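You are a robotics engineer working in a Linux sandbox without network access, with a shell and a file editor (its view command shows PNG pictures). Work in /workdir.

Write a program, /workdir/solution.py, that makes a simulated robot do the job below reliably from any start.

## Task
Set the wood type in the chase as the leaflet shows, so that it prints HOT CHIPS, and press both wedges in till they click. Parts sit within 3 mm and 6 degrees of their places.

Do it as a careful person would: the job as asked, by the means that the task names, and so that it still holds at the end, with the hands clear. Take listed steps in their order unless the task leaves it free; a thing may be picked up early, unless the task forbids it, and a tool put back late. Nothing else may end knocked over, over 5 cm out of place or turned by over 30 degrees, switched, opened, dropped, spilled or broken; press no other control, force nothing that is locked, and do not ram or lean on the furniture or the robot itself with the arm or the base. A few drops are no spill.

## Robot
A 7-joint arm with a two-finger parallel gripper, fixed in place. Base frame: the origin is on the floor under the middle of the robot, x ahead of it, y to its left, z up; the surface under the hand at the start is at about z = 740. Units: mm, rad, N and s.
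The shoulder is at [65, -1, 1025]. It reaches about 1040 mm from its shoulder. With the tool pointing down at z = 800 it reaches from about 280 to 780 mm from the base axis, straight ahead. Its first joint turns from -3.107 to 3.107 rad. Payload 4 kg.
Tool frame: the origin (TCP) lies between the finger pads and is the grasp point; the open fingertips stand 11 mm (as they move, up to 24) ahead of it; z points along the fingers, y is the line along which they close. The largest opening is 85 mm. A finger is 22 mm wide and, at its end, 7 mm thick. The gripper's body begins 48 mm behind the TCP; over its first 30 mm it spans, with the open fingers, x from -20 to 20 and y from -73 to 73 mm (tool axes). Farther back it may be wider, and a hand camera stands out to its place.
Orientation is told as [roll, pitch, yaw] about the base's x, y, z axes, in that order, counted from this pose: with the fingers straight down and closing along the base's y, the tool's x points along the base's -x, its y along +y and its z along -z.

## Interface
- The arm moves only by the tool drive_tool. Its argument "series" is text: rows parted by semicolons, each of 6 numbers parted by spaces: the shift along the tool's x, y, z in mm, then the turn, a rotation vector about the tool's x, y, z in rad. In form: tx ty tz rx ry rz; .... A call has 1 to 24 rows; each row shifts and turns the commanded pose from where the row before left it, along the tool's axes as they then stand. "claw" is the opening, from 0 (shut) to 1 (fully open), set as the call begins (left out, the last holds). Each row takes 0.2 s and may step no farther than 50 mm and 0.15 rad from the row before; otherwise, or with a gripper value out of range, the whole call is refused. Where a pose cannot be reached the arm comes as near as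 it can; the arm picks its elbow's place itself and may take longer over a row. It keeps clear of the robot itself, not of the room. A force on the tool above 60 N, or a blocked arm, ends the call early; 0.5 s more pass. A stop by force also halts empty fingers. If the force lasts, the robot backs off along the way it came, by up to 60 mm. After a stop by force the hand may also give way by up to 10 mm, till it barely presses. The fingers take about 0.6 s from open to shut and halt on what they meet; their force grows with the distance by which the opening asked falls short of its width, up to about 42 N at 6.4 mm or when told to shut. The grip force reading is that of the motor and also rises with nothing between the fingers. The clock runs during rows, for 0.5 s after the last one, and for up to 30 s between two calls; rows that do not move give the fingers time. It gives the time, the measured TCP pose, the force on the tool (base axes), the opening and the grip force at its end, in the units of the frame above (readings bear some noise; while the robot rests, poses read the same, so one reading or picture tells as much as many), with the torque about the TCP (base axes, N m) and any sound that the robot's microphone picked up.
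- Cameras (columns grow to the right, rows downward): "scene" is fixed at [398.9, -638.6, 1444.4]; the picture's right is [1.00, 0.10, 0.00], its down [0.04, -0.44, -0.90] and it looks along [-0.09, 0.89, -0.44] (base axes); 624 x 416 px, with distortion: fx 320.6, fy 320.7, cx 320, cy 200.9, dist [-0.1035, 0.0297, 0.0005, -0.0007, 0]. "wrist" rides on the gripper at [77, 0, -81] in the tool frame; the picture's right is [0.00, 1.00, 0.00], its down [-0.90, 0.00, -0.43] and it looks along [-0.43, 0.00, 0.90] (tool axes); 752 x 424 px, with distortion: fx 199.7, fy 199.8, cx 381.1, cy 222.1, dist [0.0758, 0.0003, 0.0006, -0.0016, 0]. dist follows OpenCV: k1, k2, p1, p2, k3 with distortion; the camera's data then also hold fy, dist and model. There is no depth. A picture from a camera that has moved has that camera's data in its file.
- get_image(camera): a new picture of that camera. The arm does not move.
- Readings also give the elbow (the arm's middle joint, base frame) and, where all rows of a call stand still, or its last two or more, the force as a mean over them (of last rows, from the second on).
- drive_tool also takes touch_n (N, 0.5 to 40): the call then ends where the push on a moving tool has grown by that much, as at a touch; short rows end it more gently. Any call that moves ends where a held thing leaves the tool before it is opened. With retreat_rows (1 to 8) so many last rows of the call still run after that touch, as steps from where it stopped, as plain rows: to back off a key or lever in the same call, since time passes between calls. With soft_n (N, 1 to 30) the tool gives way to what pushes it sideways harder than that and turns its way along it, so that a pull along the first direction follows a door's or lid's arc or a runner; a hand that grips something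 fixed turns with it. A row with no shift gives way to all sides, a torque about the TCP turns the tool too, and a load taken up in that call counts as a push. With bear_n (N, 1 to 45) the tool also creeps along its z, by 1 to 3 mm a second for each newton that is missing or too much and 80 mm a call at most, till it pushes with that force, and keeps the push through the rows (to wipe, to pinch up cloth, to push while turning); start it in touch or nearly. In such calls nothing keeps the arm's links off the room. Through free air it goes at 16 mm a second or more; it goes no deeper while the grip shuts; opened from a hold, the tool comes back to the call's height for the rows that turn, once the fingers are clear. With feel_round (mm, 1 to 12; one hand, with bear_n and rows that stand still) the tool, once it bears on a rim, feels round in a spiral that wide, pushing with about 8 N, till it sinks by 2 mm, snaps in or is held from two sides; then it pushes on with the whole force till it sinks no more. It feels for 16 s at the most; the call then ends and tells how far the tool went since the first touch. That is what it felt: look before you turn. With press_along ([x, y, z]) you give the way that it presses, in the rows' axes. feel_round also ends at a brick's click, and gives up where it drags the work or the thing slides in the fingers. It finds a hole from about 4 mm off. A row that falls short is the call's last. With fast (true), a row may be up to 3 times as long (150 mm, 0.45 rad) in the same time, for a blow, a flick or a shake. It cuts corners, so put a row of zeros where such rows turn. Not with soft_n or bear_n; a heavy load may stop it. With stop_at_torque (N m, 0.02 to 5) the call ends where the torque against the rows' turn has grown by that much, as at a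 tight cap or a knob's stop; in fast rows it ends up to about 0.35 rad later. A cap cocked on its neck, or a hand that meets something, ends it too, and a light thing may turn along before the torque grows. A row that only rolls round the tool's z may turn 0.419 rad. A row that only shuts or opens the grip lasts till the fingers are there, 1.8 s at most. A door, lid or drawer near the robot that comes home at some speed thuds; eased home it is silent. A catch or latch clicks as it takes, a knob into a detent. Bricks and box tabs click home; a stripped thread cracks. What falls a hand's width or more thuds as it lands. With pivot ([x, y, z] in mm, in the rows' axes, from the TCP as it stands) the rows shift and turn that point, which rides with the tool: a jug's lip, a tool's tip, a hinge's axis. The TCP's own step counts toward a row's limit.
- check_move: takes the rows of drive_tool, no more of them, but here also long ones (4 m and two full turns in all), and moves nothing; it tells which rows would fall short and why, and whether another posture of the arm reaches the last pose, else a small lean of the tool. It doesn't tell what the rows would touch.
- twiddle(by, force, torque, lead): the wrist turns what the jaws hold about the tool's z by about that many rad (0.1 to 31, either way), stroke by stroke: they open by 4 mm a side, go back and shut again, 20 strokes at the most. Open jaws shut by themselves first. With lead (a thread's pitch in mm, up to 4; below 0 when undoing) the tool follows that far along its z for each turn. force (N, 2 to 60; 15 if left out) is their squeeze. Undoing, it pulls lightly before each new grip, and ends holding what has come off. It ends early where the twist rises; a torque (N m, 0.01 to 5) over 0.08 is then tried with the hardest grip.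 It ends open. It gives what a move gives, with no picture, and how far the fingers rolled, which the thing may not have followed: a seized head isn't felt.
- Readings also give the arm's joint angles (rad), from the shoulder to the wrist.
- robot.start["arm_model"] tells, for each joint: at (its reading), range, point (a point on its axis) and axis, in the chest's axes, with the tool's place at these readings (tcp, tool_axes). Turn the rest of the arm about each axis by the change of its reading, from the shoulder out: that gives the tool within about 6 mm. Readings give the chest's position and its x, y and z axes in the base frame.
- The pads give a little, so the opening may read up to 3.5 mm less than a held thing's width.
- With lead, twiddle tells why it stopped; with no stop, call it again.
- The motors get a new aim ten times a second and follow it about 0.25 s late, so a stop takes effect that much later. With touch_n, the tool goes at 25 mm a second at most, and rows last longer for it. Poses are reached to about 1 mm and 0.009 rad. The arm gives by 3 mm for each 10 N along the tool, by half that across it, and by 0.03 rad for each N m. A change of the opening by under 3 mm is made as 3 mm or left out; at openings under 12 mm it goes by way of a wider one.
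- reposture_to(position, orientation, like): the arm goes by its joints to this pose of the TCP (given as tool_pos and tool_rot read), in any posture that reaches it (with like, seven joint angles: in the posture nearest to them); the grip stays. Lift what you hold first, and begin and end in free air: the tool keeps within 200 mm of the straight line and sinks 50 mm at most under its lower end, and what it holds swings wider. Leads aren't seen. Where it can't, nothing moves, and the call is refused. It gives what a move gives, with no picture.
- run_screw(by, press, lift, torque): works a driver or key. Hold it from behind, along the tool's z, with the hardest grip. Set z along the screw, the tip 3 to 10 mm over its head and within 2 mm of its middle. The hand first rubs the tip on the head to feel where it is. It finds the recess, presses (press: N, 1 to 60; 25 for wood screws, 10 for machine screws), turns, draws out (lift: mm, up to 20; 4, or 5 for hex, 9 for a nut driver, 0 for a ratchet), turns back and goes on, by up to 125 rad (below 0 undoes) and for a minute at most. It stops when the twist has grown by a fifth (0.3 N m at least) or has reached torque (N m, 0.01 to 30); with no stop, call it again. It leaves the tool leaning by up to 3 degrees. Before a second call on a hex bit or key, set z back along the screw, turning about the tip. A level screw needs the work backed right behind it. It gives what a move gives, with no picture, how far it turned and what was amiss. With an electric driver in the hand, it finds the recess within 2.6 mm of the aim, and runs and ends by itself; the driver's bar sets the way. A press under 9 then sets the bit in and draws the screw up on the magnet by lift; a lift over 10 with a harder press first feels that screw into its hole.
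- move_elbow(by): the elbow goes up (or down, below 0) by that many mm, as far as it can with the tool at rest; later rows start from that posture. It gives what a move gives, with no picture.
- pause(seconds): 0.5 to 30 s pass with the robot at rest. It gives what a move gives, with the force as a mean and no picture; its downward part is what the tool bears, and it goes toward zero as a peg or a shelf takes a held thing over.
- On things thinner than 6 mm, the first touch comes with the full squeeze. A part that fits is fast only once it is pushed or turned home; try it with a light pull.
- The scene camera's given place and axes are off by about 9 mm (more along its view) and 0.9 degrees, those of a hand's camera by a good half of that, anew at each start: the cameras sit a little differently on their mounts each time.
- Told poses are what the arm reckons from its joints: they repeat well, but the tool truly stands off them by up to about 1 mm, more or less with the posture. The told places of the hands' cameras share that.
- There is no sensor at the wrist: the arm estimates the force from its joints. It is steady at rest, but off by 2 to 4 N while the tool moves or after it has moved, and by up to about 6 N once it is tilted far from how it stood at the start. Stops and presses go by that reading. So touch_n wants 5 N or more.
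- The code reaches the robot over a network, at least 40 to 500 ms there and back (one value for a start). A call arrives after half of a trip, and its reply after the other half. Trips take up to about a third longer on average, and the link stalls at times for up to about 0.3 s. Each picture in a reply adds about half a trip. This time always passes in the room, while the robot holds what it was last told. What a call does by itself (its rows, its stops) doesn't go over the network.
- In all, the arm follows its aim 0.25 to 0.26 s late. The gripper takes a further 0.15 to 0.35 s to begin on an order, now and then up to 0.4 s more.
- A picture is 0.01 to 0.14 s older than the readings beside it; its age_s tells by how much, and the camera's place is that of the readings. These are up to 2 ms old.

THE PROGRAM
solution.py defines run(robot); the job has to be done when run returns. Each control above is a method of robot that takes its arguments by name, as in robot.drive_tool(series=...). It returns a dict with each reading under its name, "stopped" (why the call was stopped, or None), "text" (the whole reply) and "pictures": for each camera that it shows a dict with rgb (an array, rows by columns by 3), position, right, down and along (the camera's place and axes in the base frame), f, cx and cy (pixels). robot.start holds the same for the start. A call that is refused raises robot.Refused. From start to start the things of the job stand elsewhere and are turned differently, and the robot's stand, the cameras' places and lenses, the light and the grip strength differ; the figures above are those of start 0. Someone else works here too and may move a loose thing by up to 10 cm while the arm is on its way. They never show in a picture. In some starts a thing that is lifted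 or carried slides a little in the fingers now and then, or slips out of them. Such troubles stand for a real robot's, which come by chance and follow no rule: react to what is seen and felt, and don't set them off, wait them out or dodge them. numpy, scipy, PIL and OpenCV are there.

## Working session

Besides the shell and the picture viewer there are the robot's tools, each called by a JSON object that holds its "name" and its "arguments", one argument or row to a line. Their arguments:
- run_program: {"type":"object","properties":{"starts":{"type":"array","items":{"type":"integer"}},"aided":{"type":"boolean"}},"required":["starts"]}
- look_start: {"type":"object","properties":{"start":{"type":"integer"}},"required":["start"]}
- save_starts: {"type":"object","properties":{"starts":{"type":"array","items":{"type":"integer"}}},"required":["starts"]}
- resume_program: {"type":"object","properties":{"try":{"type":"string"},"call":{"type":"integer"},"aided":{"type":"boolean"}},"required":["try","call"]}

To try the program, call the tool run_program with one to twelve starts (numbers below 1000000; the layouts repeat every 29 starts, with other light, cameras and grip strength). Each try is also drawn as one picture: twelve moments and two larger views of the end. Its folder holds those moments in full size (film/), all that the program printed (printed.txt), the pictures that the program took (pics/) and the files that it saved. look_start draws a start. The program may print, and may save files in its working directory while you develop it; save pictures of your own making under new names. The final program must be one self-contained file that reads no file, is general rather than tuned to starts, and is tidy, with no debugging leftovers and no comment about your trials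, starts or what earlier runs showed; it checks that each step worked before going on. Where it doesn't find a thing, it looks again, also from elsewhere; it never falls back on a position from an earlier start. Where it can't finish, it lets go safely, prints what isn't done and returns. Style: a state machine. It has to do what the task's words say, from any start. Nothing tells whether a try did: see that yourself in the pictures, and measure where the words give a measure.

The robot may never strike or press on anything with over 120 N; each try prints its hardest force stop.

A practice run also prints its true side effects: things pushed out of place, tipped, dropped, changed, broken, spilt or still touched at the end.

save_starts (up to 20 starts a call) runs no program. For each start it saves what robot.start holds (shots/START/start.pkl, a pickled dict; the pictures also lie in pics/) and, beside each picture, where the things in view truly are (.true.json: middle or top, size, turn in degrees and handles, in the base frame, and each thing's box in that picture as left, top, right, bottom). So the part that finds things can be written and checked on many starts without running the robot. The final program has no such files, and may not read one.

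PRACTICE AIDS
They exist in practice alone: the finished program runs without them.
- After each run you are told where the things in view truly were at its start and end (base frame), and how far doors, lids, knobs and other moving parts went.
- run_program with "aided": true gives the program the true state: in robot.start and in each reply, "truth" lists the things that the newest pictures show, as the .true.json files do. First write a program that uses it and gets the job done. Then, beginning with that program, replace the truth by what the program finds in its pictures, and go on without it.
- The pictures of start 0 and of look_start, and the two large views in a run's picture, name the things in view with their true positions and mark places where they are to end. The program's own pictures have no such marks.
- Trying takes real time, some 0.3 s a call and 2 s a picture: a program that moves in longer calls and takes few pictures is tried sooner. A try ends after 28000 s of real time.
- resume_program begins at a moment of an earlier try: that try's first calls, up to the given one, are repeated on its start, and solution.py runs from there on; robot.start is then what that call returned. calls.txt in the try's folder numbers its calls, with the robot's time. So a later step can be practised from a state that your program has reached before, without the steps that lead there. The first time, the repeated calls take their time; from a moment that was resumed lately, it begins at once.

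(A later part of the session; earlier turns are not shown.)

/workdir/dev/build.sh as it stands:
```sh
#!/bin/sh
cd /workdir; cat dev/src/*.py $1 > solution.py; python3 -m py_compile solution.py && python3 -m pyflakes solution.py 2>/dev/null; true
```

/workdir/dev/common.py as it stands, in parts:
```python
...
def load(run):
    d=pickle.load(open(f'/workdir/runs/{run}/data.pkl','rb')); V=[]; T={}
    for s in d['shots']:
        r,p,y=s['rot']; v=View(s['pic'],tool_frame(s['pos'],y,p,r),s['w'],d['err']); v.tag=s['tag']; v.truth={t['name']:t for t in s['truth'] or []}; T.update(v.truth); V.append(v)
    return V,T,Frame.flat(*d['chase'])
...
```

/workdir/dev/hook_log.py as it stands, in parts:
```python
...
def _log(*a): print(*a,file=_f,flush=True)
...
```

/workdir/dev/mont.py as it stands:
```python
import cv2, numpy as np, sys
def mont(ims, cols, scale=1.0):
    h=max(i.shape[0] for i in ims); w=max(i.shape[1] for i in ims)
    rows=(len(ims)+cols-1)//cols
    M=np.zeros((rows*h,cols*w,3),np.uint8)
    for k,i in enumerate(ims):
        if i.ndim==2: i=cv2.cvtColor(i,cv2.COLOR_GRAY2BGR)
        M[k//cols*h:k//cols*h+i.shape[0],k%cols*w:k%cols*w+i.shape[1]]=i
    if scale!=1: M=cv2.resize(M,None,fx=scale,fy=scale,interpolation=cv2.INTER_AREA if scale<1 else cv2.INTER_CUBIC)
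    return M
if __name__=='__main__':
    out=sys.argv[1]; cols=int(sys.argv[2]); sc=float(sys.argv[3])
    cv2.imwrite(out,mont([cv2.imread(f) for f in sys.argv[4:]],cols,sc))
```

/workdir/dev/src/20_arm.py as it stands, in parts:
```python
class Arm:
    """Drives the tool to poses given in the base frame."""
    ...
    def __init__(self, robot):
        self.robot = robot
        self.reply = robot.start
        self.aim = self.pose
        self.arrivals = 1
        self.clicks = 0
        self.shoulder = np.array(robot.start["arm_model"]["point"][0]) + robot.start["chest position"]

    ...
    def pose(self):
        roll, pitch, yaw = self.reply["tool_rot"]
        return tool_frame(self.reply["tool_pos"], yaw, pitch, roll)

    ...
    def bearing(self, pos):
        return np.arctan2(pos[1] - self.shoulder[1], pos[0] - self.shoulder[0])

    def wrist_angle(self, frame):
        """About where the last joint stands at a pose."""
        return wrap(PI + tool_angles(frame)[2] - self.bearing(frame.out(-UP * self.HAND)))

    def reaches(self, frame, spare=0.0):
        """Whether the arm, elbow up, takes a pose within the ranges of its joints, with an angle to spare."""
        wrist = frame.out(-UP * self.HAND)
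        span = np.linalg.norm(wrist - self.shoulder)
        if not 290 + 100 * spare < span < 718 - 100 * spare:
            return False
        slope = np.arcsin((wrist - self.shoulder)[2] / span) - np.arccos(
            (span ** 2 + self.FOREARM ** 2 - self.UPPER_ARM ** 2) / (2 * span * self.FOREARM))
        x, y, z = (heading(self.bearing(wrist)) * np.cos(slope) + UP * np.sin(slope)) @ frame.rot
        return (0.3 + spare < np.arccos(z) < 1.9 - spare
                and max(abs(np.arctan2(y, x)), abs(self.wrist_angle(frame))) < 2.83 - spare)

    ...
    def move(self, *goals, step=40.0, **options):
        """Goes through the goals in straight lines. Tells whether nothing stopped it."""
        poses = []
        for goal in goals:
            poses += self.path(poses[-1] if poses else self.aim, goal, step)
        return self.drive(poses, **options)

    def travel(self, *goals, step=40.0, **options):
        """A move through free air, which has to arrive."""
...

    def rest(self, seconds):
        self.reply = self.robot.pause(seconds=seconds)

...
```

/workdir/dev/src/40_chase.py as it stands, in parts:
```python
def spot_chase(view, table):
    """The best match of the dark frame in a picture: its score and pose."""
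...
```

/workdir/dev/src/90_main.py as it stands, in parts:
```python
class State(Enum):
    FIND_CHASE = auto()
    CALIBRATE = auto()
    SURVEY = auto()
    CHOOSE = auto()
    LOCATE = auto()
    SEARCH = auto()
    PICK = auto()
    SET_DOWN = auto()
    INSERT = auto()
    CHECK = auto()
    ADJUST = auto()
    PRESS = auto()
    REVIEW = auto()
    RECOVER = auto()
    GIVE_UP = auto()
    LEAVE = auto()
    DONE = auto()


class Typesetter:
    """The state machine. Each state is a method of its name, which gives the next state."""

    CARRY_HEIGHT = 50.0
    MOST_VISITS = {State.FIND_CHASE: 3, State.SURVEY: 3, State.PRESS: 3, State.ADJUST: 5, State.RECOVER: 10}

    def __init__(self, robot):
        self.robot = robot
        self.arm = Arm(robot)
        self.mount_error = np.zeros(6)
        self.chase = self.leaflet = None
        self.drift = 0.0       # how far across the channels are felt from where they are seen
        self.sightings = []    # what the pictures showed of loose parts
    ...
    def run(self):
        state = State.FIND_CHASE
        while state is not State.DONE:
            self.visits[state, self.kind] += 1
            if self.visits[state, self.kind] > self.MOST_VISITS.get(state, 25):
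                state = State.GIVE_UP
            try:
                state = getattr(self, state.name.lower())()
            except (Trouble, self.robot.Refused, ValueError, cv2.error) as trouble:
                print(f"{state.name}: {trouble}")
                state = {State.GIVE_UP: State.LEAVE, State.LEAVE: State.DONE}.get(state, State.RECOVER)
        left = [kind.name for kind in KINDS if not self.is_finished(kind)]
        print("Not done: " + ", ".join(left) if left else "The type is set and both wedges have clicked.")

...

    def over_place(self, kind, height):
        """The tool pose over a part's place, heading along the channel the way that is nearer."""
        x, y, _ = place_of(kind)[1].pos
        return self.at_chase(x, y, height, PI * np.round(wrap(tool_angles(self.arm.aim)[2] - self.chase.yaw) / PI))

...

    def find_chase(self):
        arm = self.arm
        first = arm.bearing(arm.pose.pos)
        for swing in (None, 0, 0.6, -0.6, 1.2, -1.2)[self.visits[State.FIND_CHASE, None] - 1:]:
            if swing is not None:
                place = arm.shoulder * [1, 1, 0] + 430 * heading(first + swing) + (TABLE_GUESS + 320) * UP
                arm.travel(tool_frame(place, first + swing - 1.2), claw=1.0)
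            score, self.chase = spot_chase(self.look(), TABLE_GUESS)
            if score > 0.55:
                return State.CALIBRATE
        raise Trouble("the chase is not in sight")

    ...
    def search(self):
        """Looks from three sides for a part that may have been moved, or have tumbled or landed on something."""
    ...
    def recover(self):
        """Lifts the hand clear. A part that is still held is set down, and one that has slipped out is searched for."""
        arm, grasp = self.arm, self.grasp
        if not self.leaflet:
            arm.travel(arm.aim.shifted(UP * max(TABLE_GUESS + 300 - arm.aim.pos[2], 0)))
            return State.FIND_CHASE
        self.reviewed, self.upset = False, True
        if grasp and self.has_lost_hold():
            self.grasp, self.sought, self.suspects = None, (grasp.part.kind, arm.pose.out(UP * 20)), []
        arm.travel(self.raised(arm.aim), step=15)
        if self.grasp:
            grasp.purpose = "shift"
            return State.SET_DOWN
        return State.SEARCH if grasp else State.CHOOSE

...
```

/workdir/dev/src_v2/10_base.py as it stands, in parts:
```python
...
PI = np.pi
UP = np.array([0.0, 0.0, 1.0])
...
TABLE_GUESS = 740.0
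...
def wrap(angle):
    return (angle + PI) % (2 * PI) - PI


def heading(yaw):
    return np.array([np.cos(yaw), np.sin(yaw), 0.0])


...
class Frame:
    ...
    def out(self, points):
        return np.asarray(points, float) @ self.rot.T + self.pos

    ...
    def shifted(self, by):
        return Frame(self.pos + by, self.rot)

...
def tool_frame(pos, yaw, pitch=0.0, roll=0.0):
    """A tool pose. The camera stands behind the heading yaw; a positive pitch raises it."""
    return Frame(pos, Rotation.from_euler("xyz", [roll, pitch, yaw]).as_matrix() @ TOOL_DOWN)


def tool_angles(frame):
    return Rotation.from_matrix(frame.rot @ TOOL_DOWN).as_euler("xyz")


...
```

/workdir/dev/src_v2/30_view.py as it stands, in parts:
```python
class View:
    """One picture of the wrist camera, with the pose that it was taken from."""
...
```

```bash
cd /workdir; cat > dev/t38.py <<'E'
from common import *
for s in [1030,44,73,102,131,*range(2000,2015)]:
    st=pickle.load(open(f'../shots/{s}/start.pkl','rb')); r,p,y=st['tool_rot']
    v=View(st['pictures']['wrist'],tool_frame(st['tool_pos'],y,p,r),85,np.zeros(6)); sc,c=spot_chase(v,740)
    sh=np.array(st['arm_model']['point'][0])+st['chest position']
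    print(s,s%29,np.round(st['tool_pos']).astype(int).tolist(),np.round(st['joint angles'],1).tolist(),sh.round().tolist(),round(float(sc),2),c.pos[:2].round().tolist(),round(np.degrees(wrap(c.yaw))))
E
cd dev; python3 t38.py | sed 's/, /,/g'; python3 - <<'E'
import pickle,numpy as np
st=pickle.load(open('/workdir/shots/1030/start.pkl','rb')); m=st['arm_model']; print({k:np.round(v,2).tolist() for k,v in m.items() if k in('point','axis','at')})
E
```

```text
1030 15 [460,-20,1020] [2.2,-0.8,1.5,1.7,0.8,1.5,2.4] [60.0,0.0,897.0] 0.32 [447.0,394.0] -44
44 15 [434,148,1052] [-0.3,0.4,-0.9,1.6,0.3,1.4,2.5] [60.0,0.0,896.0] 0.71 [402.0,446.0] -44
73 15 [67,455,1017] [1.5,0.4,-0.0,1.5,0.0,1.3,1.6] [60.0,-0.0,896.0] 0.73 [388.0,455.0] -44
102 15 [457,48,1053] [-0.6,0.4,-1.1,1.6,0.4,1.4,2.6] [60.0,-0.0,896.0] 0.72 [390.0,448.0] -44
131 15 [197,415,1017] [1.2,0.3,-0.1,1.5,0.0,1.3,1.9] [60.0,-0.0,897.0] 0.65 [382.0,444.0] -44
2000 28 [481,259,1012] [0.3,0.5,-0.4,1.3,0.2,1.3,2.4] [60.0,0.0,896.0] 0.76 [360.0,477.0] -44
2001 0 [-60,443,982] [1.6,0.4,-0.3,1.5,0.1,1.2,1.2] [60.0,-0.0,896.0] 0.29 [36.0,166.0] -92
2002 1 [465,22,1065] [1.0,0.6,1.6,1.6,-0.6,1.6,-2.5] [60.0,0.0,896.0] 0.69 [388.0,437.0] -44
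2003 2 [406,129,1051] [-0.4,0.3,-1.0,1.7,0.2,1.3,2.5] [60.0,0.0,897.0] 0.73 [432.0,420.0] -44
2004 3 [461,288,1064] [0.5,0.4,-0.1,1.2,0.1,1.5,2.5] [60.0,0.0,896.0] 0.79 [436.0,411.0] -44
2005 4 [126,442,1065] [1.5,0.3,0.1,1.4,-0.0,1.4,1.7] [60.0,0.0,896.0] 0.68 [314.0,515.0] -44
2006 5 [326,325,1052] [0.9,0.3,-0.0,1.5,0.0,1.4,2.2] [60.0,0.0,896.0] 0.73 [362.0,482.0] -44
2007 6 [163,440,1066] [1.3,0.3,0.0,1.4,-0.0,1.4,1.8] [60.0,0.0,897.0] 0.77 [354.0,410.0] -44
2008 7 [338,312,1083] [0.8,0.3,-0.0,1.4,0.0,1.4,2.3] [60.0,-0.0,896.0] 0.71 [425.0,413.0] -44
2009 8 [285,361,1065] [1.0,0.3,-0.0,1.5,0.0,1.4,2.1] [60.0,0.0,896.0] 0.71 [464.0,520.0] -44
2010 9 [292,355,1030] [1.0,0.3,-0.0,1.6,0.0,1.3,2.1] [60.0,0.0,897.0] 0.64 [394.0,375.0] -48
2011 10 [-58,372,1081] [1.4,0.2,-0.7,1.5,0.2,1.4,1.1] [60.0,-0.0,896.0] 0.33 [46.0,242.0] -180
2012 11 [460,-22,1087] [2.2,-0.7,1.4,1.5,0.7,1.7,2.4] [60.0,-0.0,896.0] 0.34 [653.0,-341.0] -48
2013 12 [115,408,1040] [1.4,0.3,-0.1,1.6,0.0,1.3,1.7] [60.0,0.0,896.0] 0.77 [421.0,486.0] -44
2014 13 [134,440,1065] [1.5,0.3,0.1,1.4,-0.0,1.4,1.8] [60.0,0.0,896.0] 0.37 [458.0,458.0] 136
{'at': [2.15, -0.75, 1.5, 1.69, 0.76, 1.53, 2.42], 'point': [[60.0, 0.0, -128.4], [64.5, 3.0, 0.0], [149.3, -113.8, 153.2], [225.8, -230.4, 310.8], [379.7, -89.7, 307.9], [459.3, -19.9, 304.2], [459.6, -19.9, 136.8]], 'axis': [[0.0, 0.0, 1.0], [-0.83, -0.55, 0.0], [-0.38, 0.57, -0.73], [-0.46, 0.57, 0.68], [-0.75, -0.66, 0.03], [-0.66, 0.75, -0.0], [-0.0, 0.0, 1.0]]}
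```

```bash
cd /workdir/dev; cat > t39.py <<'E'
from common import *
import re
def model(frame,sh):
    wrist=frame.out(-UP*310); span=np.linalg.norm(wrist-sh); b=np.arctan2(*(wrist-sh)[1::-1])
    slope=np.arcsin((wrist-sh)[2]/span)-np.arccos(np.clip((span**2+315**2-420**2)/(2*span*315),-1,1))
    x,y,z=(heading(b)*np.cos(slope)+UP*np.sin(slope))@frame.rot
    return span,np.arccos(z),np.arctan2(y,x)
R=[]
for d in sorted(glob.glob('../runs/01[1-7]*')):
    if '1030' in d: continue
    t=open(d+'/texts.txt').read()
    for blk in t.split('--- ')[1:]:
        g=lambda k:eval(re.search(k+r': (\[.*?\])',blk)[1]); r,p,y=g('tool_rot'); f=tool_frame(g('tool_pos'),y,p,r); J=g('joint angles')
        R.append([*model(f,np.array([60,0,896.])),*model(f,np.array([60,0,1025.])),*J,'out of reach' in blk,f.pos[2]])
R=np.array(R); np.set_printoptions(precision=2,suppress=True,linewidth=150)
m=abs(R[:,8])<.3
print('j6 err old',(R[m,1]-R[m,11]).mean(),(R[m,1]-R[m,11]).std(),'new',(R[m,4]-R[m,11]).mean(),(R[m,4]-R[m,11]).std())
print('min',R.min(0)); print('max',R.max(0)); print(np.percentile(R[:,3:5],[.1,1,99,99.9],axis=0).T); print(R[R[:,13]>0][:8])
E
python3 t39.py
```

```text
j6 err old 0.31560080002102386 0.0642507500573971 new -0.003046430419681386 0.043363071493479094
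min [312.69   0.35  -2.83 301.25   0.11  -3.14  -0.52   0.25  -1.75   0.53  -1.14  -0.71  -3.06   0.   761.7 ]
max [ 770.07    2.24    2.83  710.77    1.71    3.14    1.97    1.89    1.31    2.36    2.4     1.84    2.63    0.   1060.7 ]
[[312.66 330.51 690.3  704.12]
 [  0.3    0.41   1.43   1.65]]
[]
```

```bash
cd /workdir/dev; python3 - <<'E'
import glob
def sub(f,*pairs):
    p=glob.glob(f'src/{f}*')[0]; s=open(p).read()
    for a,b in pairs:
        assert s.count(a)==1,(f,a,s.count(a)); s=s.replace(a,b)
    open(p,'w').write(s)
sub('20',('["point"][0])','["point"][1])'),('< span < 718 - 100','< span < 712 - 100'),('(0.3 + spare < np.arccos(z) < 1.9 - spare','(0.2 + spare < np.arccos(z) < 1.85 - spare'),
('''    def rest(self, seconds):''','''    def straighten_to(self, goal):
        """Goes by the joints to a pose, in the posture with the elbow up. Tells whether the arm took it."""
        posture = [self.bearing(goal.pos), 0.4, 0.0, 1.3, 0.0, 1.4, self.wrist_angle(goal)]
        try:
            self.reply = self.robot.reposture_to(position=goal.pos.tolist(), orientation=tool_angles(goal).tolist(),
                                                 like=[float(angle) for angle in posture])
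        except self.robot.Refused:
            return False
        self.aim, self.arrivals = self.pose, 0
        return np.abs(np.subtract(self.reply["joint angles"], posture)).max() < 1.2

    def rest(self, seconds):'''))
sub('90',('''    FIND_CHASE = auto()
''','''    STRAIGHTEN = auto()
    FIND_CHASE = auto()
'''),('''    CARRY_HEIGHT = 50.0
    MOST_VISITS = {State.FIND_CHASE: 3,''','''    CARRY_HEIGHT, LOOKOUT_HEIGHT = 50.0, 380.0
    MOST_VISITS = {State.STRAIGHTEN: 4,'''),('''        state = State.FIND_CHASE
        while''','''        state = State.STRAIGHTEN
        while'''),
('''    def over_place(self, kind, height):''','''    def lookout(self, bearing):
        """A tool pose high over the table, from which the camera sees far to both sides."""
        place = self.arm.shoulder * [1, 1, 0] + 470 * heading(bearing) + (TABLE_GUESS + self.LOOKOUT_HEIGHT) * UP
        return tool_frame(place, bearing + PI)

    def over_place(self, kind, height):'''),
('''    def find_chase(self):
        arm = self.arm
        first = arm.bearing(arm.pose.pos)
        for swing in (None, 0, 0.6, -0.6, 1.2, -1.2)[self.visits[State.FIND_CHASE, None] - 1:]:
            if swing is not None:
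                place = arm.shoulder * [1, 1, 0] + 430 * heading(first + swing) + (TABLE_GUESS + 320) * UP
                arm.travel(tool_frame(place, first + swing - 1.2), claw=1.0)
            score''','''    def straighten(self):
        """Lifts the hand over everything on the table and takes the arm out of any twisted posture."""
        arm = self.arm
        arm.move(arm.aim.shifted(UP * (TABLE_GUESS + self.LOOKOUT_HEIGHT - arm.aim.pos[2])), claw=1.0)
        for swing in (0, 0.3, -0.3, 0.6, -0.6):
            if arm.straighten_to(self.lookout(arm.bearing(arm.pose.pos) + swing)):
                break
        return State.FIND_CHASE

    def find_chase(self):
        first = self.arm.bearing(self.arm.pose.pos)
        for swing in (0, -0.4, -0.8, 0, 0.4, 0.8):
            self.arm.travel(self.lookout(first + swing))
            score'''),
('''            arm.travel(arm.aim.shifted(UP * max(TABLE_GUESS + 300 - arm.aim.pos[2], 0)))
            return State.FIND_CHASE
''','''            return State.STRAIGHTEN
'''))
E
sed -i "s/\['point'\]\[0\]/['point'][1]/" mc.py; python3 mc.py 12 2>&1 | cut -c1-200 | head -5
cat > hook_early.py <<'E'

_cal=Typesetter.calibrate
def _early(self):
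    _cal(self); return State.DONE
Typesetter.calibrate=_early
_sc=spot_chase
def spot_chase(*a):
    r=_sc(*a); _log(' spot',round(float(r[0]),2),r[1].pos.round(),round(np.degrees(wrap(r[1].yaw)))); return r
_st=Arm.straighten_to
def _stl(self,g):
    j=self.reply['joint angles']; r=_st(self,g); _log(' straighten',r,np.round(j,1).tolist(),np.round(self.reply['joint angles'],1).tolist(),self.reply['clock']); return r
Arm.straighten_to=_stl
E
cd ..; dev/build.sh "dev/hook_log.py dev/hook_early.py"
```

```text
Traceback (most recent call last):
  File "/workdir/dev/mc.py", line 33, in <module>
    R=[r for o in mp.Pool(2).map(work,list(D.values()),1) for r in o]; w=np.array([r[0] for r in R])
                                                                   ^
TypeError: 'NoneType' object is not iterable
```

{"name": "run_program", "arguments": {
  "starts": [1030,2002,2012,2011],
  "aided": true
}}

```text
start 1030: the program ran to its end; ended at 67 s after 38 calls; force stops 0; side effects: none; picture: runs/019_start1030/film.png
truly, at the start (base frame, mm): chip picture block middle [165.0, 419.0, 752.0], turned -132.0 degrees; small letter t block middle [602.0, 342.0, 752.0], turned -141.0 degrees; small letter o block middle [301.0, 706.0, 752.0], turned -46.0 degrees; small letter h block middle [245.0, 436.0, 752.0], turned 144.0 degrees; large letter s block middle [683.0, 300.0, 752.0], turned -167.0 degrees; large letter p block middle [302.0, 324.0, 752.0], turned 33.0 degrees; large letter i block middle [480.0, 236.0, 752.0], turned 51.0 degrees; large letter h block middle [351.0, 658.0, 752.0], turned 25.0 degrees; large letter c block middle [506.0, 326.0, 752.0], turned -58.0 degrees; short wedge middle [392.0, 318.0, 748.0], turned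 44.0 degrees; long wedge middle [394.0, 220.0, 748.0], turned 31.0 degrees
truly, at the end (base frame, mm): chip picture block middle [165.0, 419.0, 752.0], turned -132.0 degrees; small letter t block middle [602.0, 342.0, 752.0], turned -141.0 degrees; small letter o block middle [301.0, 706.0, 752.0], turned -46.0 degrees; small letter h block middle [245.0, 436.0, 752.0], turned 144.0 degrees; large letter s block middle [683.0, 300.0, 752.0], turned -167.0 degrees; large letter p block middle [302.0, 324.0, 752.0], turned 33.0 degrees; large letter i block middle [480.0, 236.0, 752.0], turned 51.0 degrees; large letter h block middle [351.0, 658.0, 752.0], turned 25.0 degrees; large letter c block middle [506.0, 326.0, 752.0], turned -58.0 degrees; short wedge middle [392.0, 318.0, 748.0], turned 44.0 degrees; long wedge middle [394.0, 220.0, 748.0], turned 31.0 degrees; title type leaflet middle [558.0, 681.0, 873.0], turned -43.0 degrees; proof card middle [744.0, 397.0, 741.0], turned -52.0 degrees; ink tin middle [832.0, 479.0, 762.0], turned -45.0 degrees; tube lid middle [108.0, 730.0, 748.0], turned -45.0 degrees
Not done: picture block, small T, small O, small H, short wedge, large S, large P, large I, large H, large C, long wedge

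start 2002: the program ran to its end; ended at 62 s after 28 calls; force stops 0; side effects: none; picture: runs/019_start2002/film.png
truly, at the start (base frame, mm): chip picture block middle [232.0, 501.0, 752.0], turned 77.0 degrees; small letter t block middle [636.0, 392.0, 752.0], turned 95.0 degrees; small letter o block middle [388.0, 604.0, 752.0], turned -99.0 degrees; small letter h block middle [283.0, 772.0, 752.0], turned -53.0 degrees; large letter s block middle [515.0, 245.0, 752.0], turned 95.0 degrees; large letter p block middle [462.0, 531.0, 752.0], turned -132.0 degrees; large letter i block middle [628.0, 287.0, 752.0], turned 143.0 degrees; large letter h block middle [219.0, 600.0, 752.0], turned 131.0 degrees; large letter c block middle [427.0, 123.0, 752.0], turned -68.0 degrees; short wedge middle [109.0, 541.0, 748.0], turned -142.0 degrees; long wedge middle [548.0, 350.0, 748.0], turned 52.0 degrees
truly, at the end (base frame, mm): chip picture block middle [232.0, 501.0, 752.0], turned 77.0 degrees; small letter t block middle [636.0, 392.0, 752.0], turned 95.0 degrees; small letter o block middle [388.0, 604.0, 752.0], turned -99.0 degrees; small letter h block middle [283.0, 772.0, 752.0], turned -53.0 degrees; large letter s block middle [515.0, 245.0, 752.0], turned 95.0 degrees; large letter p block middle [462.0, 531.0, 752.0], turned -132.0 degrees; large letter i block middle [628.0, 287.0, 752.0], turned 143.0 degrees; large letter h block middle [219.0, 600.0, 752.0], turned 131.0 degrees; large letter c block middle [427.0, 123.0, 752.0], turned -68.0 degrees; short wedge middle [109.0, 541.0, 748.0], turned -142.0 degrees; long wedge middle [548.0, 350.0, 748.0], turned 52.0 degrees; title type leaflet middle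 [547.0, 665.0, 873.0], turned -48.0 degrees; proof card middle [744.0, 397.0, 741.0], turned -52.0 degrees; ink tin middle [832.0, 479.0, 762.0], turned -45.0 degrees; tube lid middle [108.0, 730.0, 748.0], turned -45.0 degrees
Not done: picture block, small T, small O, small H, short wedge, large S, large P, large I, large H, large C, long wedge

start 2012: the program ran to its end; ended at 64 s after 35 calls; force stops 0; side effects: none; picture: runs/019_start2012/film.png
truly, at the start (base frame, mm): chip picture block middle [447.0, 264.0, 752.0], turned -137.0 degrees; small letter t block middle [350.0, 283.0, 752.0], turned -124.0 degrees; small letter o block middle [297.0, 411.0, 752.0], turned 61.0 degrees; small letter h block middle [279.0, 636.0, 752.0], turned -163.0 degrees; large letter s block middle [552.0, 324.0, 752.0], turned 63.0 degrees; large letter p block middle [198.0, 382.0, 752.0], turned -33.0 degrees; large letter i block middle [284.0, 334.0, 752.0], turned 75.0 degrees; large letter h block middle [179.0, 499.0, 752.0], turned 56.0 degrees; large letter c block middle [609.0, 357.0, 752.0], turned -53.0 degrees; short wedge middle [160.0, 749.0, 748.0], turned -91.0 degrees; long wedge middle [560.0, 427.0, 748.0], turned -147.0 degrees
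truly, at the end (base frame, mm): chip picture block middle [447.0, 264.0, 752.0], turned -137.0 degrees; small letter t block middle [350.0, 283.0, 752.0], turned -124.0 degrees; small letter o block middle [297.0, 411.0, 752.0], turned 61.0 degrees; small letter h block middle [279.0, 636.0, 752.0], turned -163.0 degrees; large letter s block middle [552.0, 324.0, 752.0], turned 63.0 degrees; large letter p block middle [198.0, 382.0, 752.0], turned -33.0 degrees; large letter i block middle [284.0, 334.0, 752.0], turned 75.0 degrees; large letter h block middle [179.0, 499.0, 752.0], turned 56.0 degrees; short wedge middle [160.0, 749.0, 748.0], turned -91.0 degrees; title type leaflet middle [477.0, 725.0, 873.0], turned -48.0 degrees; proof card middle [708.0, 433.0, 741.0], turned -52.0 degrees; ink tin middle [797.0, 514.0, 762.0], turned -45.0 degrees; tube lid middle [73.0, 766.0, 748.0], turned -45.0 degrees
Not done: picture block, small T, small O, small H, short wedge, large S, large P, large I, large H, large C, long wedge

start 2011: the program ran to its end; ended at 38 s after 30 calls; force stops 0; side effects: none; picture: runs/019_start2011/film.png
truly, at the start (base frame, mm): chip picture block middle [242.0, 407.0, 752.0], turned 164.0 degrees; small letter t block middle [502.0, 273.0, 752.0], turned -38.0 degrees; small letter o block middle [241.0, 836.0, 752.0], turned 90.0 degrees; small letter h block middle [253.0, 653.0, 752.0], turned 50.0 degrees; large letter s block middle [215.0, 512.0, 752.0], turned 67.0 degrees; large letter p block middle [142.0, 451.0, 752.0], turned 162.0 degrees; large letter i block middle [339.0, 293.0, 752.0], turned 167.0 degrees; large letter h block middle [475.0, 509.0, 752.0], turned -133.0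 degrees; large letter c block middle [640.0, 364.0, 752.0], turned -139.0 degrees; short wedge middle [96.0, 519.0, 748.0], turned 19.0 degrees; long wedge middle [138.0, 604.0, 748.0], turned -58.0 degrees; tube lid middle [-52.0, 641.0, 748.0], turned -45.0 degrees
truly, at the end (base frame, mm): chip picture block middle [242.0, 407.0, 752.0], turned 164.0 degrees; small letter o block middle [241.0, 836.0, 752.0], turned 90.0 degrees; small letter h block middle [253.0, 653.0, 752.0], turned 50.0 degrees; large letter s block middle [215.0, 512.0, 752.0], turned 67.0 degrees; large letter p block middle [142.0, 451.0, 752.0], turned 162.0 degrees; large letter i block middle [339.0, 293.0, 752.0], turned 167.0 degrees; large letter h block middle [475.0, 509.0, 752.0], turned -133.0 degrees; large letter c block middle [640.0, 364.0, 752.0], turned -139.0 degrees; short wedge middle [96.0, 519.0, 748.0], turned 19.0 degrees; long wedge middle [138.0, 604.0, 748.0], turned -58.0 degrees; title type leaflet middle [530.0, 672.0, 873.0], turned -46.0 degrees; proof card middle [708.0, 433.0, 741.0], turned -52.0 degrees; tube lid middle [73.0, 766.0, 748.0], turned -45.0 degrees
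Not done: picture block, small T, small O, small H, short wedge, large S, large P, large I, large H, large C, long wedge
```

```bash
cd /workdir; for d in runs/018*; do echo $d; grep -v "^  [0-9]* t" $d/log.txt | cut -c1-200; done
```

```text
runs/018*grep: runs/018*/log.txt: No such file or directory
```

```bash
cd /workdir; ls runs | tail -20; for d in runs/019*; do echo "== $d"; grep -v "^  [0-9]* t" $d/log.txt | cut -c1-220; done
```

```text
016_start27
016_start28
016_start3
016_start6
017_start1015
017_start1016
017_start1017
017_start1019
017_start1020
017_start1022
017_start1023
017_start1024
017_start1025
017_start1027
017_start1029
017_start1030
019_start1030
019_start2002
019_start2011
019_start2012
== runs/019_start1030
STRAIGHTEN None
 straighten True [2.9, -0.2, 3.0, 1.4, 0.0, 1.5, -3.1] [-0.0, 0.4, 0.0, 1.1, -0.0, 1.6, 0.0] 20.1
FIND_CHASE None
 spot 0.31 [300. 361. 740.] -136
 spot 0.37 [723. 116. 740.] -116
 spot 0.35 [643.   4. 740.] -120
 spot 0.3 [302. 361. 740.] -136
 spot 0.76 [401. 456. 740.] -44
 cpu 5.8
CALIBRATE None
 spot 0.53 [398. 448. 740.] -44
 chase [398.93 453.09 739.56] -44.96 [ 6.22 -1.98  5.2   0.3   0.23 -0.8 ]
 cpu 3.5
== runs/019_start2002
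STRAIGHTEN None
 straighten True [-0.0, 0.2, -0.1, 1.4, 0.0, 1.5, 3.1] [0.1, 0.4, 0.0, 1.1, -0.0, 1.6, 0.0] 21.1
FIND_CHASE None
 spot 0.75 [407. 447. 740.] -44
CALIBRATE None
 spot 0.53 [389. 457. 740.] -44
 chase [395.99 453.7  740.28] -45.13 [-1.92  7.92  2.61  0.33  0.24  0.45]
== runs/019_start2011
STRAIGHTEN None
 straighten False [1.2, 0.3, -1.0, 1.4, 0.2, 1.6, 1.0] [1.2, 0.3, -1.0, 1.4, 0.2, 1.6, 1.0] 1.3
 straighten False [1.2, 0.3, -1.0, 1.4, 0.2, 1.6, 1.0] [1.2, 0.3, -1.0, 1.4, 0.2, 1.6, 1.0] 1.3
 straighten True [1.2, 0.3, -1.0, 1.4, 0.2, 1.6, 1.0] [1.6, 0.4, -0.0, 1.2, 0.0, 1.6, 0.0] 5.4
FIND_CHASE None
 spot 0.74 [356. 488. 740.] -44
CALIBRATE None
 spot 0.48 [359. 488. 740.] -44
 chase [362.32 488.07 740.13] -45.03 [ 1.5   0.57 -2.5  -0.23 -0.48 -0.53]
 cpu 3.4
== runs/019_start2012
STRAIGHTEN None
 straighten True [2.2, -0.7, 1.4, 1.4, 0.7, 1.8, 2.5] [-0.0, 0.4, 0.0, 1.1, -0.0, 1.6, 0.0] 9.0
FIND_CHASE None
 spot 0.39 [746. 244. 740.] 64
 spot 0.34 [694. 130. 740.] -112
 spot 0.34 [624.   3. 740.] 64
 spot 0.39 [744. 243. 740.] 64
 spot 0.74 [361. 476. 740.] -44
 cpu 6.1
CALIBRATE None
 spot 0.54 [369. 490. 740.] -44
 chase [361.56 490.02 740.2 ] -45.1 [-1.23 -5.92 -3.78  0.62 -0.61 -0.45]
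 cpu 3.4
```

```bash
cd /workdir; wc -l dev/src/*; cat dev/src/10_base.py dev/src/20_arm.py
```

```text
   94 dev/src/10_base.py
  122 dev/src/20_arm.py
   82 dev/src/30_view.py
   78 dev/src/40_chase.py
   42 dev/src/45_leaflet.py
  115 dev/src/50_shapes.py
  321 dev/src/60_recog.py
  219 dev/src/70_plan.py
  531 dev/src/90_main.py
 1604 total
"""Sets the wood type HOT CHIPS in the chase and locks both lines with their wedges."""
from collections import Counter
from enum import Enum, auto
from functools import cache

import cv2
import numpy as np
from scipy.ndimage import map_coordinates
from scipy.optimize import least_squares
from scipy.spatial.transform import Rotation

PI = np.pi
UP = np.array([0.0, 0.0, 1.0])
TOOL_DOWN = np.diag([-1.0, 1.0, -1.0])
TABLE_GUESS = 740.0
FULL_OPENING = 85.0

# The chase. Its frame: origin on the table under the middle of the channels,
# x along them to the right, y towards the narrow channel.
FLOOR, RIM = 8.0, 20.0
INNER_HALF_LENGTH = 83.0
OUTER_HALF = (97.0, 59.7)
PLATE_HALF = (113.0, 63.0)
NARROW, WIDE = (14.6, 45.6), (-45.6, 1.4)


class Trouble(Exception):
    """A step did not work."""


def wrap(angle):
    return (angle + PI) % (2 * PI) - PI


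def heading(yaw):
    return np.array([np.cos(yaw), np.sin(yaw), 0.0])


def turn(axis, angle):
    return Rotation.from_euler(axis, angle).as_matrix()


class Frame:
    """A place and three axes (the columns of rot)."""

    def __init__(self, pos, rot=None):
        self.pos = np.array(pos, float)
        self.rot = np.eye(3) if rot is None else np.array(rot, float)

    @classmethod
    def flat(cls, pos, yaw):
        return cls(pos, turn("z", yaw))

    @property
    def yaw(self):
        return np.arctan2(self.rot[1, 0], self.rot[0, 0])

    def out(self, points):
        return np.asarray(points, float) @ self.rot.T + self.pos

    def into(self, points):
        return (np.asarray(points, float) - self.pos) @ self.rot

    def __mul__(self, other):
        return Frame(self.out(other.pos), self.rot @ other.rot)

    def inverse(self):
        return Frame(-self.pos @ self.rot, self.rot.T)

    def shifted(self, by):
        return Frame(self.pos + by, self.rot)

    def nudged(self, by):
        """Moved by a shift (mm) and a turn (hundredths of a rad) along its own axes."""
        return self * Frame(by[:3], Rotation.from_rotvec(np.asarray(by[3:6]) / 100).as_matrix())

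    def angle_to(self, other):
        return Rotation.from_matrix(self.rot.T @ other.rot).magnitude()


def tool_frame(pos, yaw, pitch=0.0, roll=0.0):
    """A tool pose. The camera stands behind the heading yaw; a positive pitch raises it."""
    return Frame(pos, Rotation.from_euler("xyz", [roll, pitch, yaw]).as_matrix() @ TOOL_DOWN)


def tool_angles(frame):
    return Rotation.from_matrix(frame.rot @ TOOL_DOWN).as_euler("xyz")


def tip_reach(opening):
    """How far the fingertips stand ahead of the TCP."""
    sine = 0.656 - (FULL_OPENING - opening) / 114
    return 11 + 57 * (np.sqrt(1 - sine ** 2) - 0.755)


class Arm:
    """Drives the tool to poses given in the base frame."""

    UPPER_ARM, FOREARM, HAND = 420.0, 315.0, 310.0

    def __init__(self, robot):
        self.robot = robot
        self.reply = robot.start
        self.aim = self.pose
        self.arrivals = 1
        self.clicks = 0
        self.shoulder = np.array(robot.start["arm_model"]["point"][1]) + robot.start["chest position"]

    @property
    def pose(self):
        roll, pitch, yaw = self.reply["tool_rot"]
        return tool_frame(self.reply["tool_pos"], yaw, pitch, roll)

    @property
    def opening(self):
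        return self.reply["grip_width"]

    @property
    def force(self):
        return np.array(self.reply["force"])

    def is_off_aim(self):
        return np.linalg.norm(self.pose.pos - self.aim.pos) > 2 or self.pose.angle_to(self.aim) > 0.02

    def bearing(self, pos):
        return np.arctan2(pos[1] - self.shoulder[1], pos[0] - self.shoulder[0])

    def wrist_angle(self, frame):
        """About where the last joint stands at a pose."""
        return wrap(PI + tool_angles(frame)[2] - self.bearing(frame.out(-UP * self.HAND)))

    def reaches(self, frame, spare=0.0):
        """Whether the arm, elbow up, takes a pose within the ranges of its joints, with an angle to spare."""
        wrist = frame.out(-UP * self.HAND)
        span = np.linalg.norm(wrist - self.shoulder)
        if not 290 + 100 * spare < span < 712 - 100 * spare:
            return False
        slope = np.arcsin((wrist - self.shoulder)[2] / span) - np.arccos(
            (span ** 2 + self.FOREARM ** 2 - self.UPPER_ARM ** 2) / (2 * span * self.FOREARM))
        x, y, z = (heading(self.bearing(wrist)) * np.cos(slope) + UP * np.sin(slope)) @ frame.rot
        return (0.2 + spare < np.arccos(z) < 1.85 - spare
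                and max(abs(np.arctan2(y, x)), abs(self.wrist_angle(frame))) < 2.83 - spare)

    def path(self, start, goal, step, swing=0.14):
        """Poses from start to goal, turning the way round that the last joint allows."""
        first, last = tool_angles(start), tool_angles(goal)
        change = wrap(last - first)
        if abs(change[2]) > 0.1 or np.linalg.norm(goal.pos - start.pos) > 50:
            now = self.reply["joint angles"][6] if start is self.aim else self.wrist_angle(start)
            wanted = self.wrist_angle(goal) - now + wrap(self.bearing(goal.pos) - self.bearing(start.pos))
            change[2] += 2 * PI * np.round((wanted - change[2]) / (2 * PI))
        count = int(np.ceil(max(np.linalg.norm(goal.pos - start.pos) / step, np.abs(change).sum() / swing, 1)))
        poses = []
        for share in np.arange(1, count + 1) / count:
            roll, pitch, yaw = first + change * share
            poses.append(tool_frame(start.pos + (goal.pos - start.pos) * share, yaw, pitch, roll))
        return poses

    def drive(self, poses, **options):
        """Runs through the poses, one a row. Tells whether it got to the end."""
        for first in range(0, len(poses), 24):
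            chain = [self.aim] + poses[first:first + 24]
            steps = [before.inverse() * after for before, after in zip(chain, chain[1:])]
            rows = [" ".join(f"{value:.5f}" for value in (*step.pos, *Rotation.from_matrix(step.rot).as_rotvec()))
                    for step in steps]
            self.reply = self.robot.drive_tool(series="; ".join(rows), **options)
            self.aim = chain[-1]
            self.clicks += any(sound in str(self.reply.get("heard")) for sound in ("snap", "click"))
            if self.reply["stopped"]:
                self.aim, self.arrivals = self.pose, 0
                return False
        return True

    def move(self, *goals, step=40.0, **options):
        """Goes through the goals in straight lines. Tells whether nothing stopped it."""
        poses = []
        for goal in goals:
            poses += self.path(poses[-1] if poses else self.aim, goal, step)
        return self.drive(poses, **options)

    def travel(self, *goals, step=40.0, **options):
        """A move through free air, which has to arrive."""
        if not self.move(*goals, step=step, **options):
            raise Trouble(f"the arm was stopped on its way ({self.reply['stopped']})")
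        for _ in range(2):
            far = self.is_off_aim()
            if far and self.arrivals and self.drive([self.aim] * 2):
                far = self.is_off_aim()
            # Rows count from the commanded pose, which a stop resets: the readings tell it anew.
            self.arrivals = 1 if far else min(self.arrivals + 1, 6)
            miss = self.aim.inverse() * self.pose
            miss = np.r_[miss.pos, 100 * Rotation.from_matrix(miss.rot).as_rotvec()]
            self.aim = self.aim.nudged(miss / self.arrivals)
            if not far:
                return
            if np.linalg.norm(self.pose.pos - goals[-1].pos) > 25 or not self.move(goals[-1], step=step):
                break
        raise Trouble("the arm does not reach its pose")

    def straighten_to(self, goal):
        """Goes by the joints to a pose, in the posture with the elbow up. Tells whether the arm took it."""
        posture = [self.bearing(goal.pos), 0.4, 0.0, 1.3, 0.0, 1.4, self.wrist_angle(goal)]
        try:
            self.reply = self.robot.reposture_to(position=goal.pos.tolist(), orientation=tool_angles(goal).tolist(),
                                                 like=[float(angle) for angle in posture])
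        except self.robot.Refused:
            return False
        self.aim, self.arrivals = self.pose, 0
        return np.abs(np.subtract(self.reply["joint angles"], posture)).max() < 1.2

    def rest(self, seconds):
        self.reply = self.robot.pause(seconds=seconds)

    def set_opening(self, width):
        self.drive([self.aim], claw=float(np.clip(width / FULL_OPENING, 0, 1)))
```

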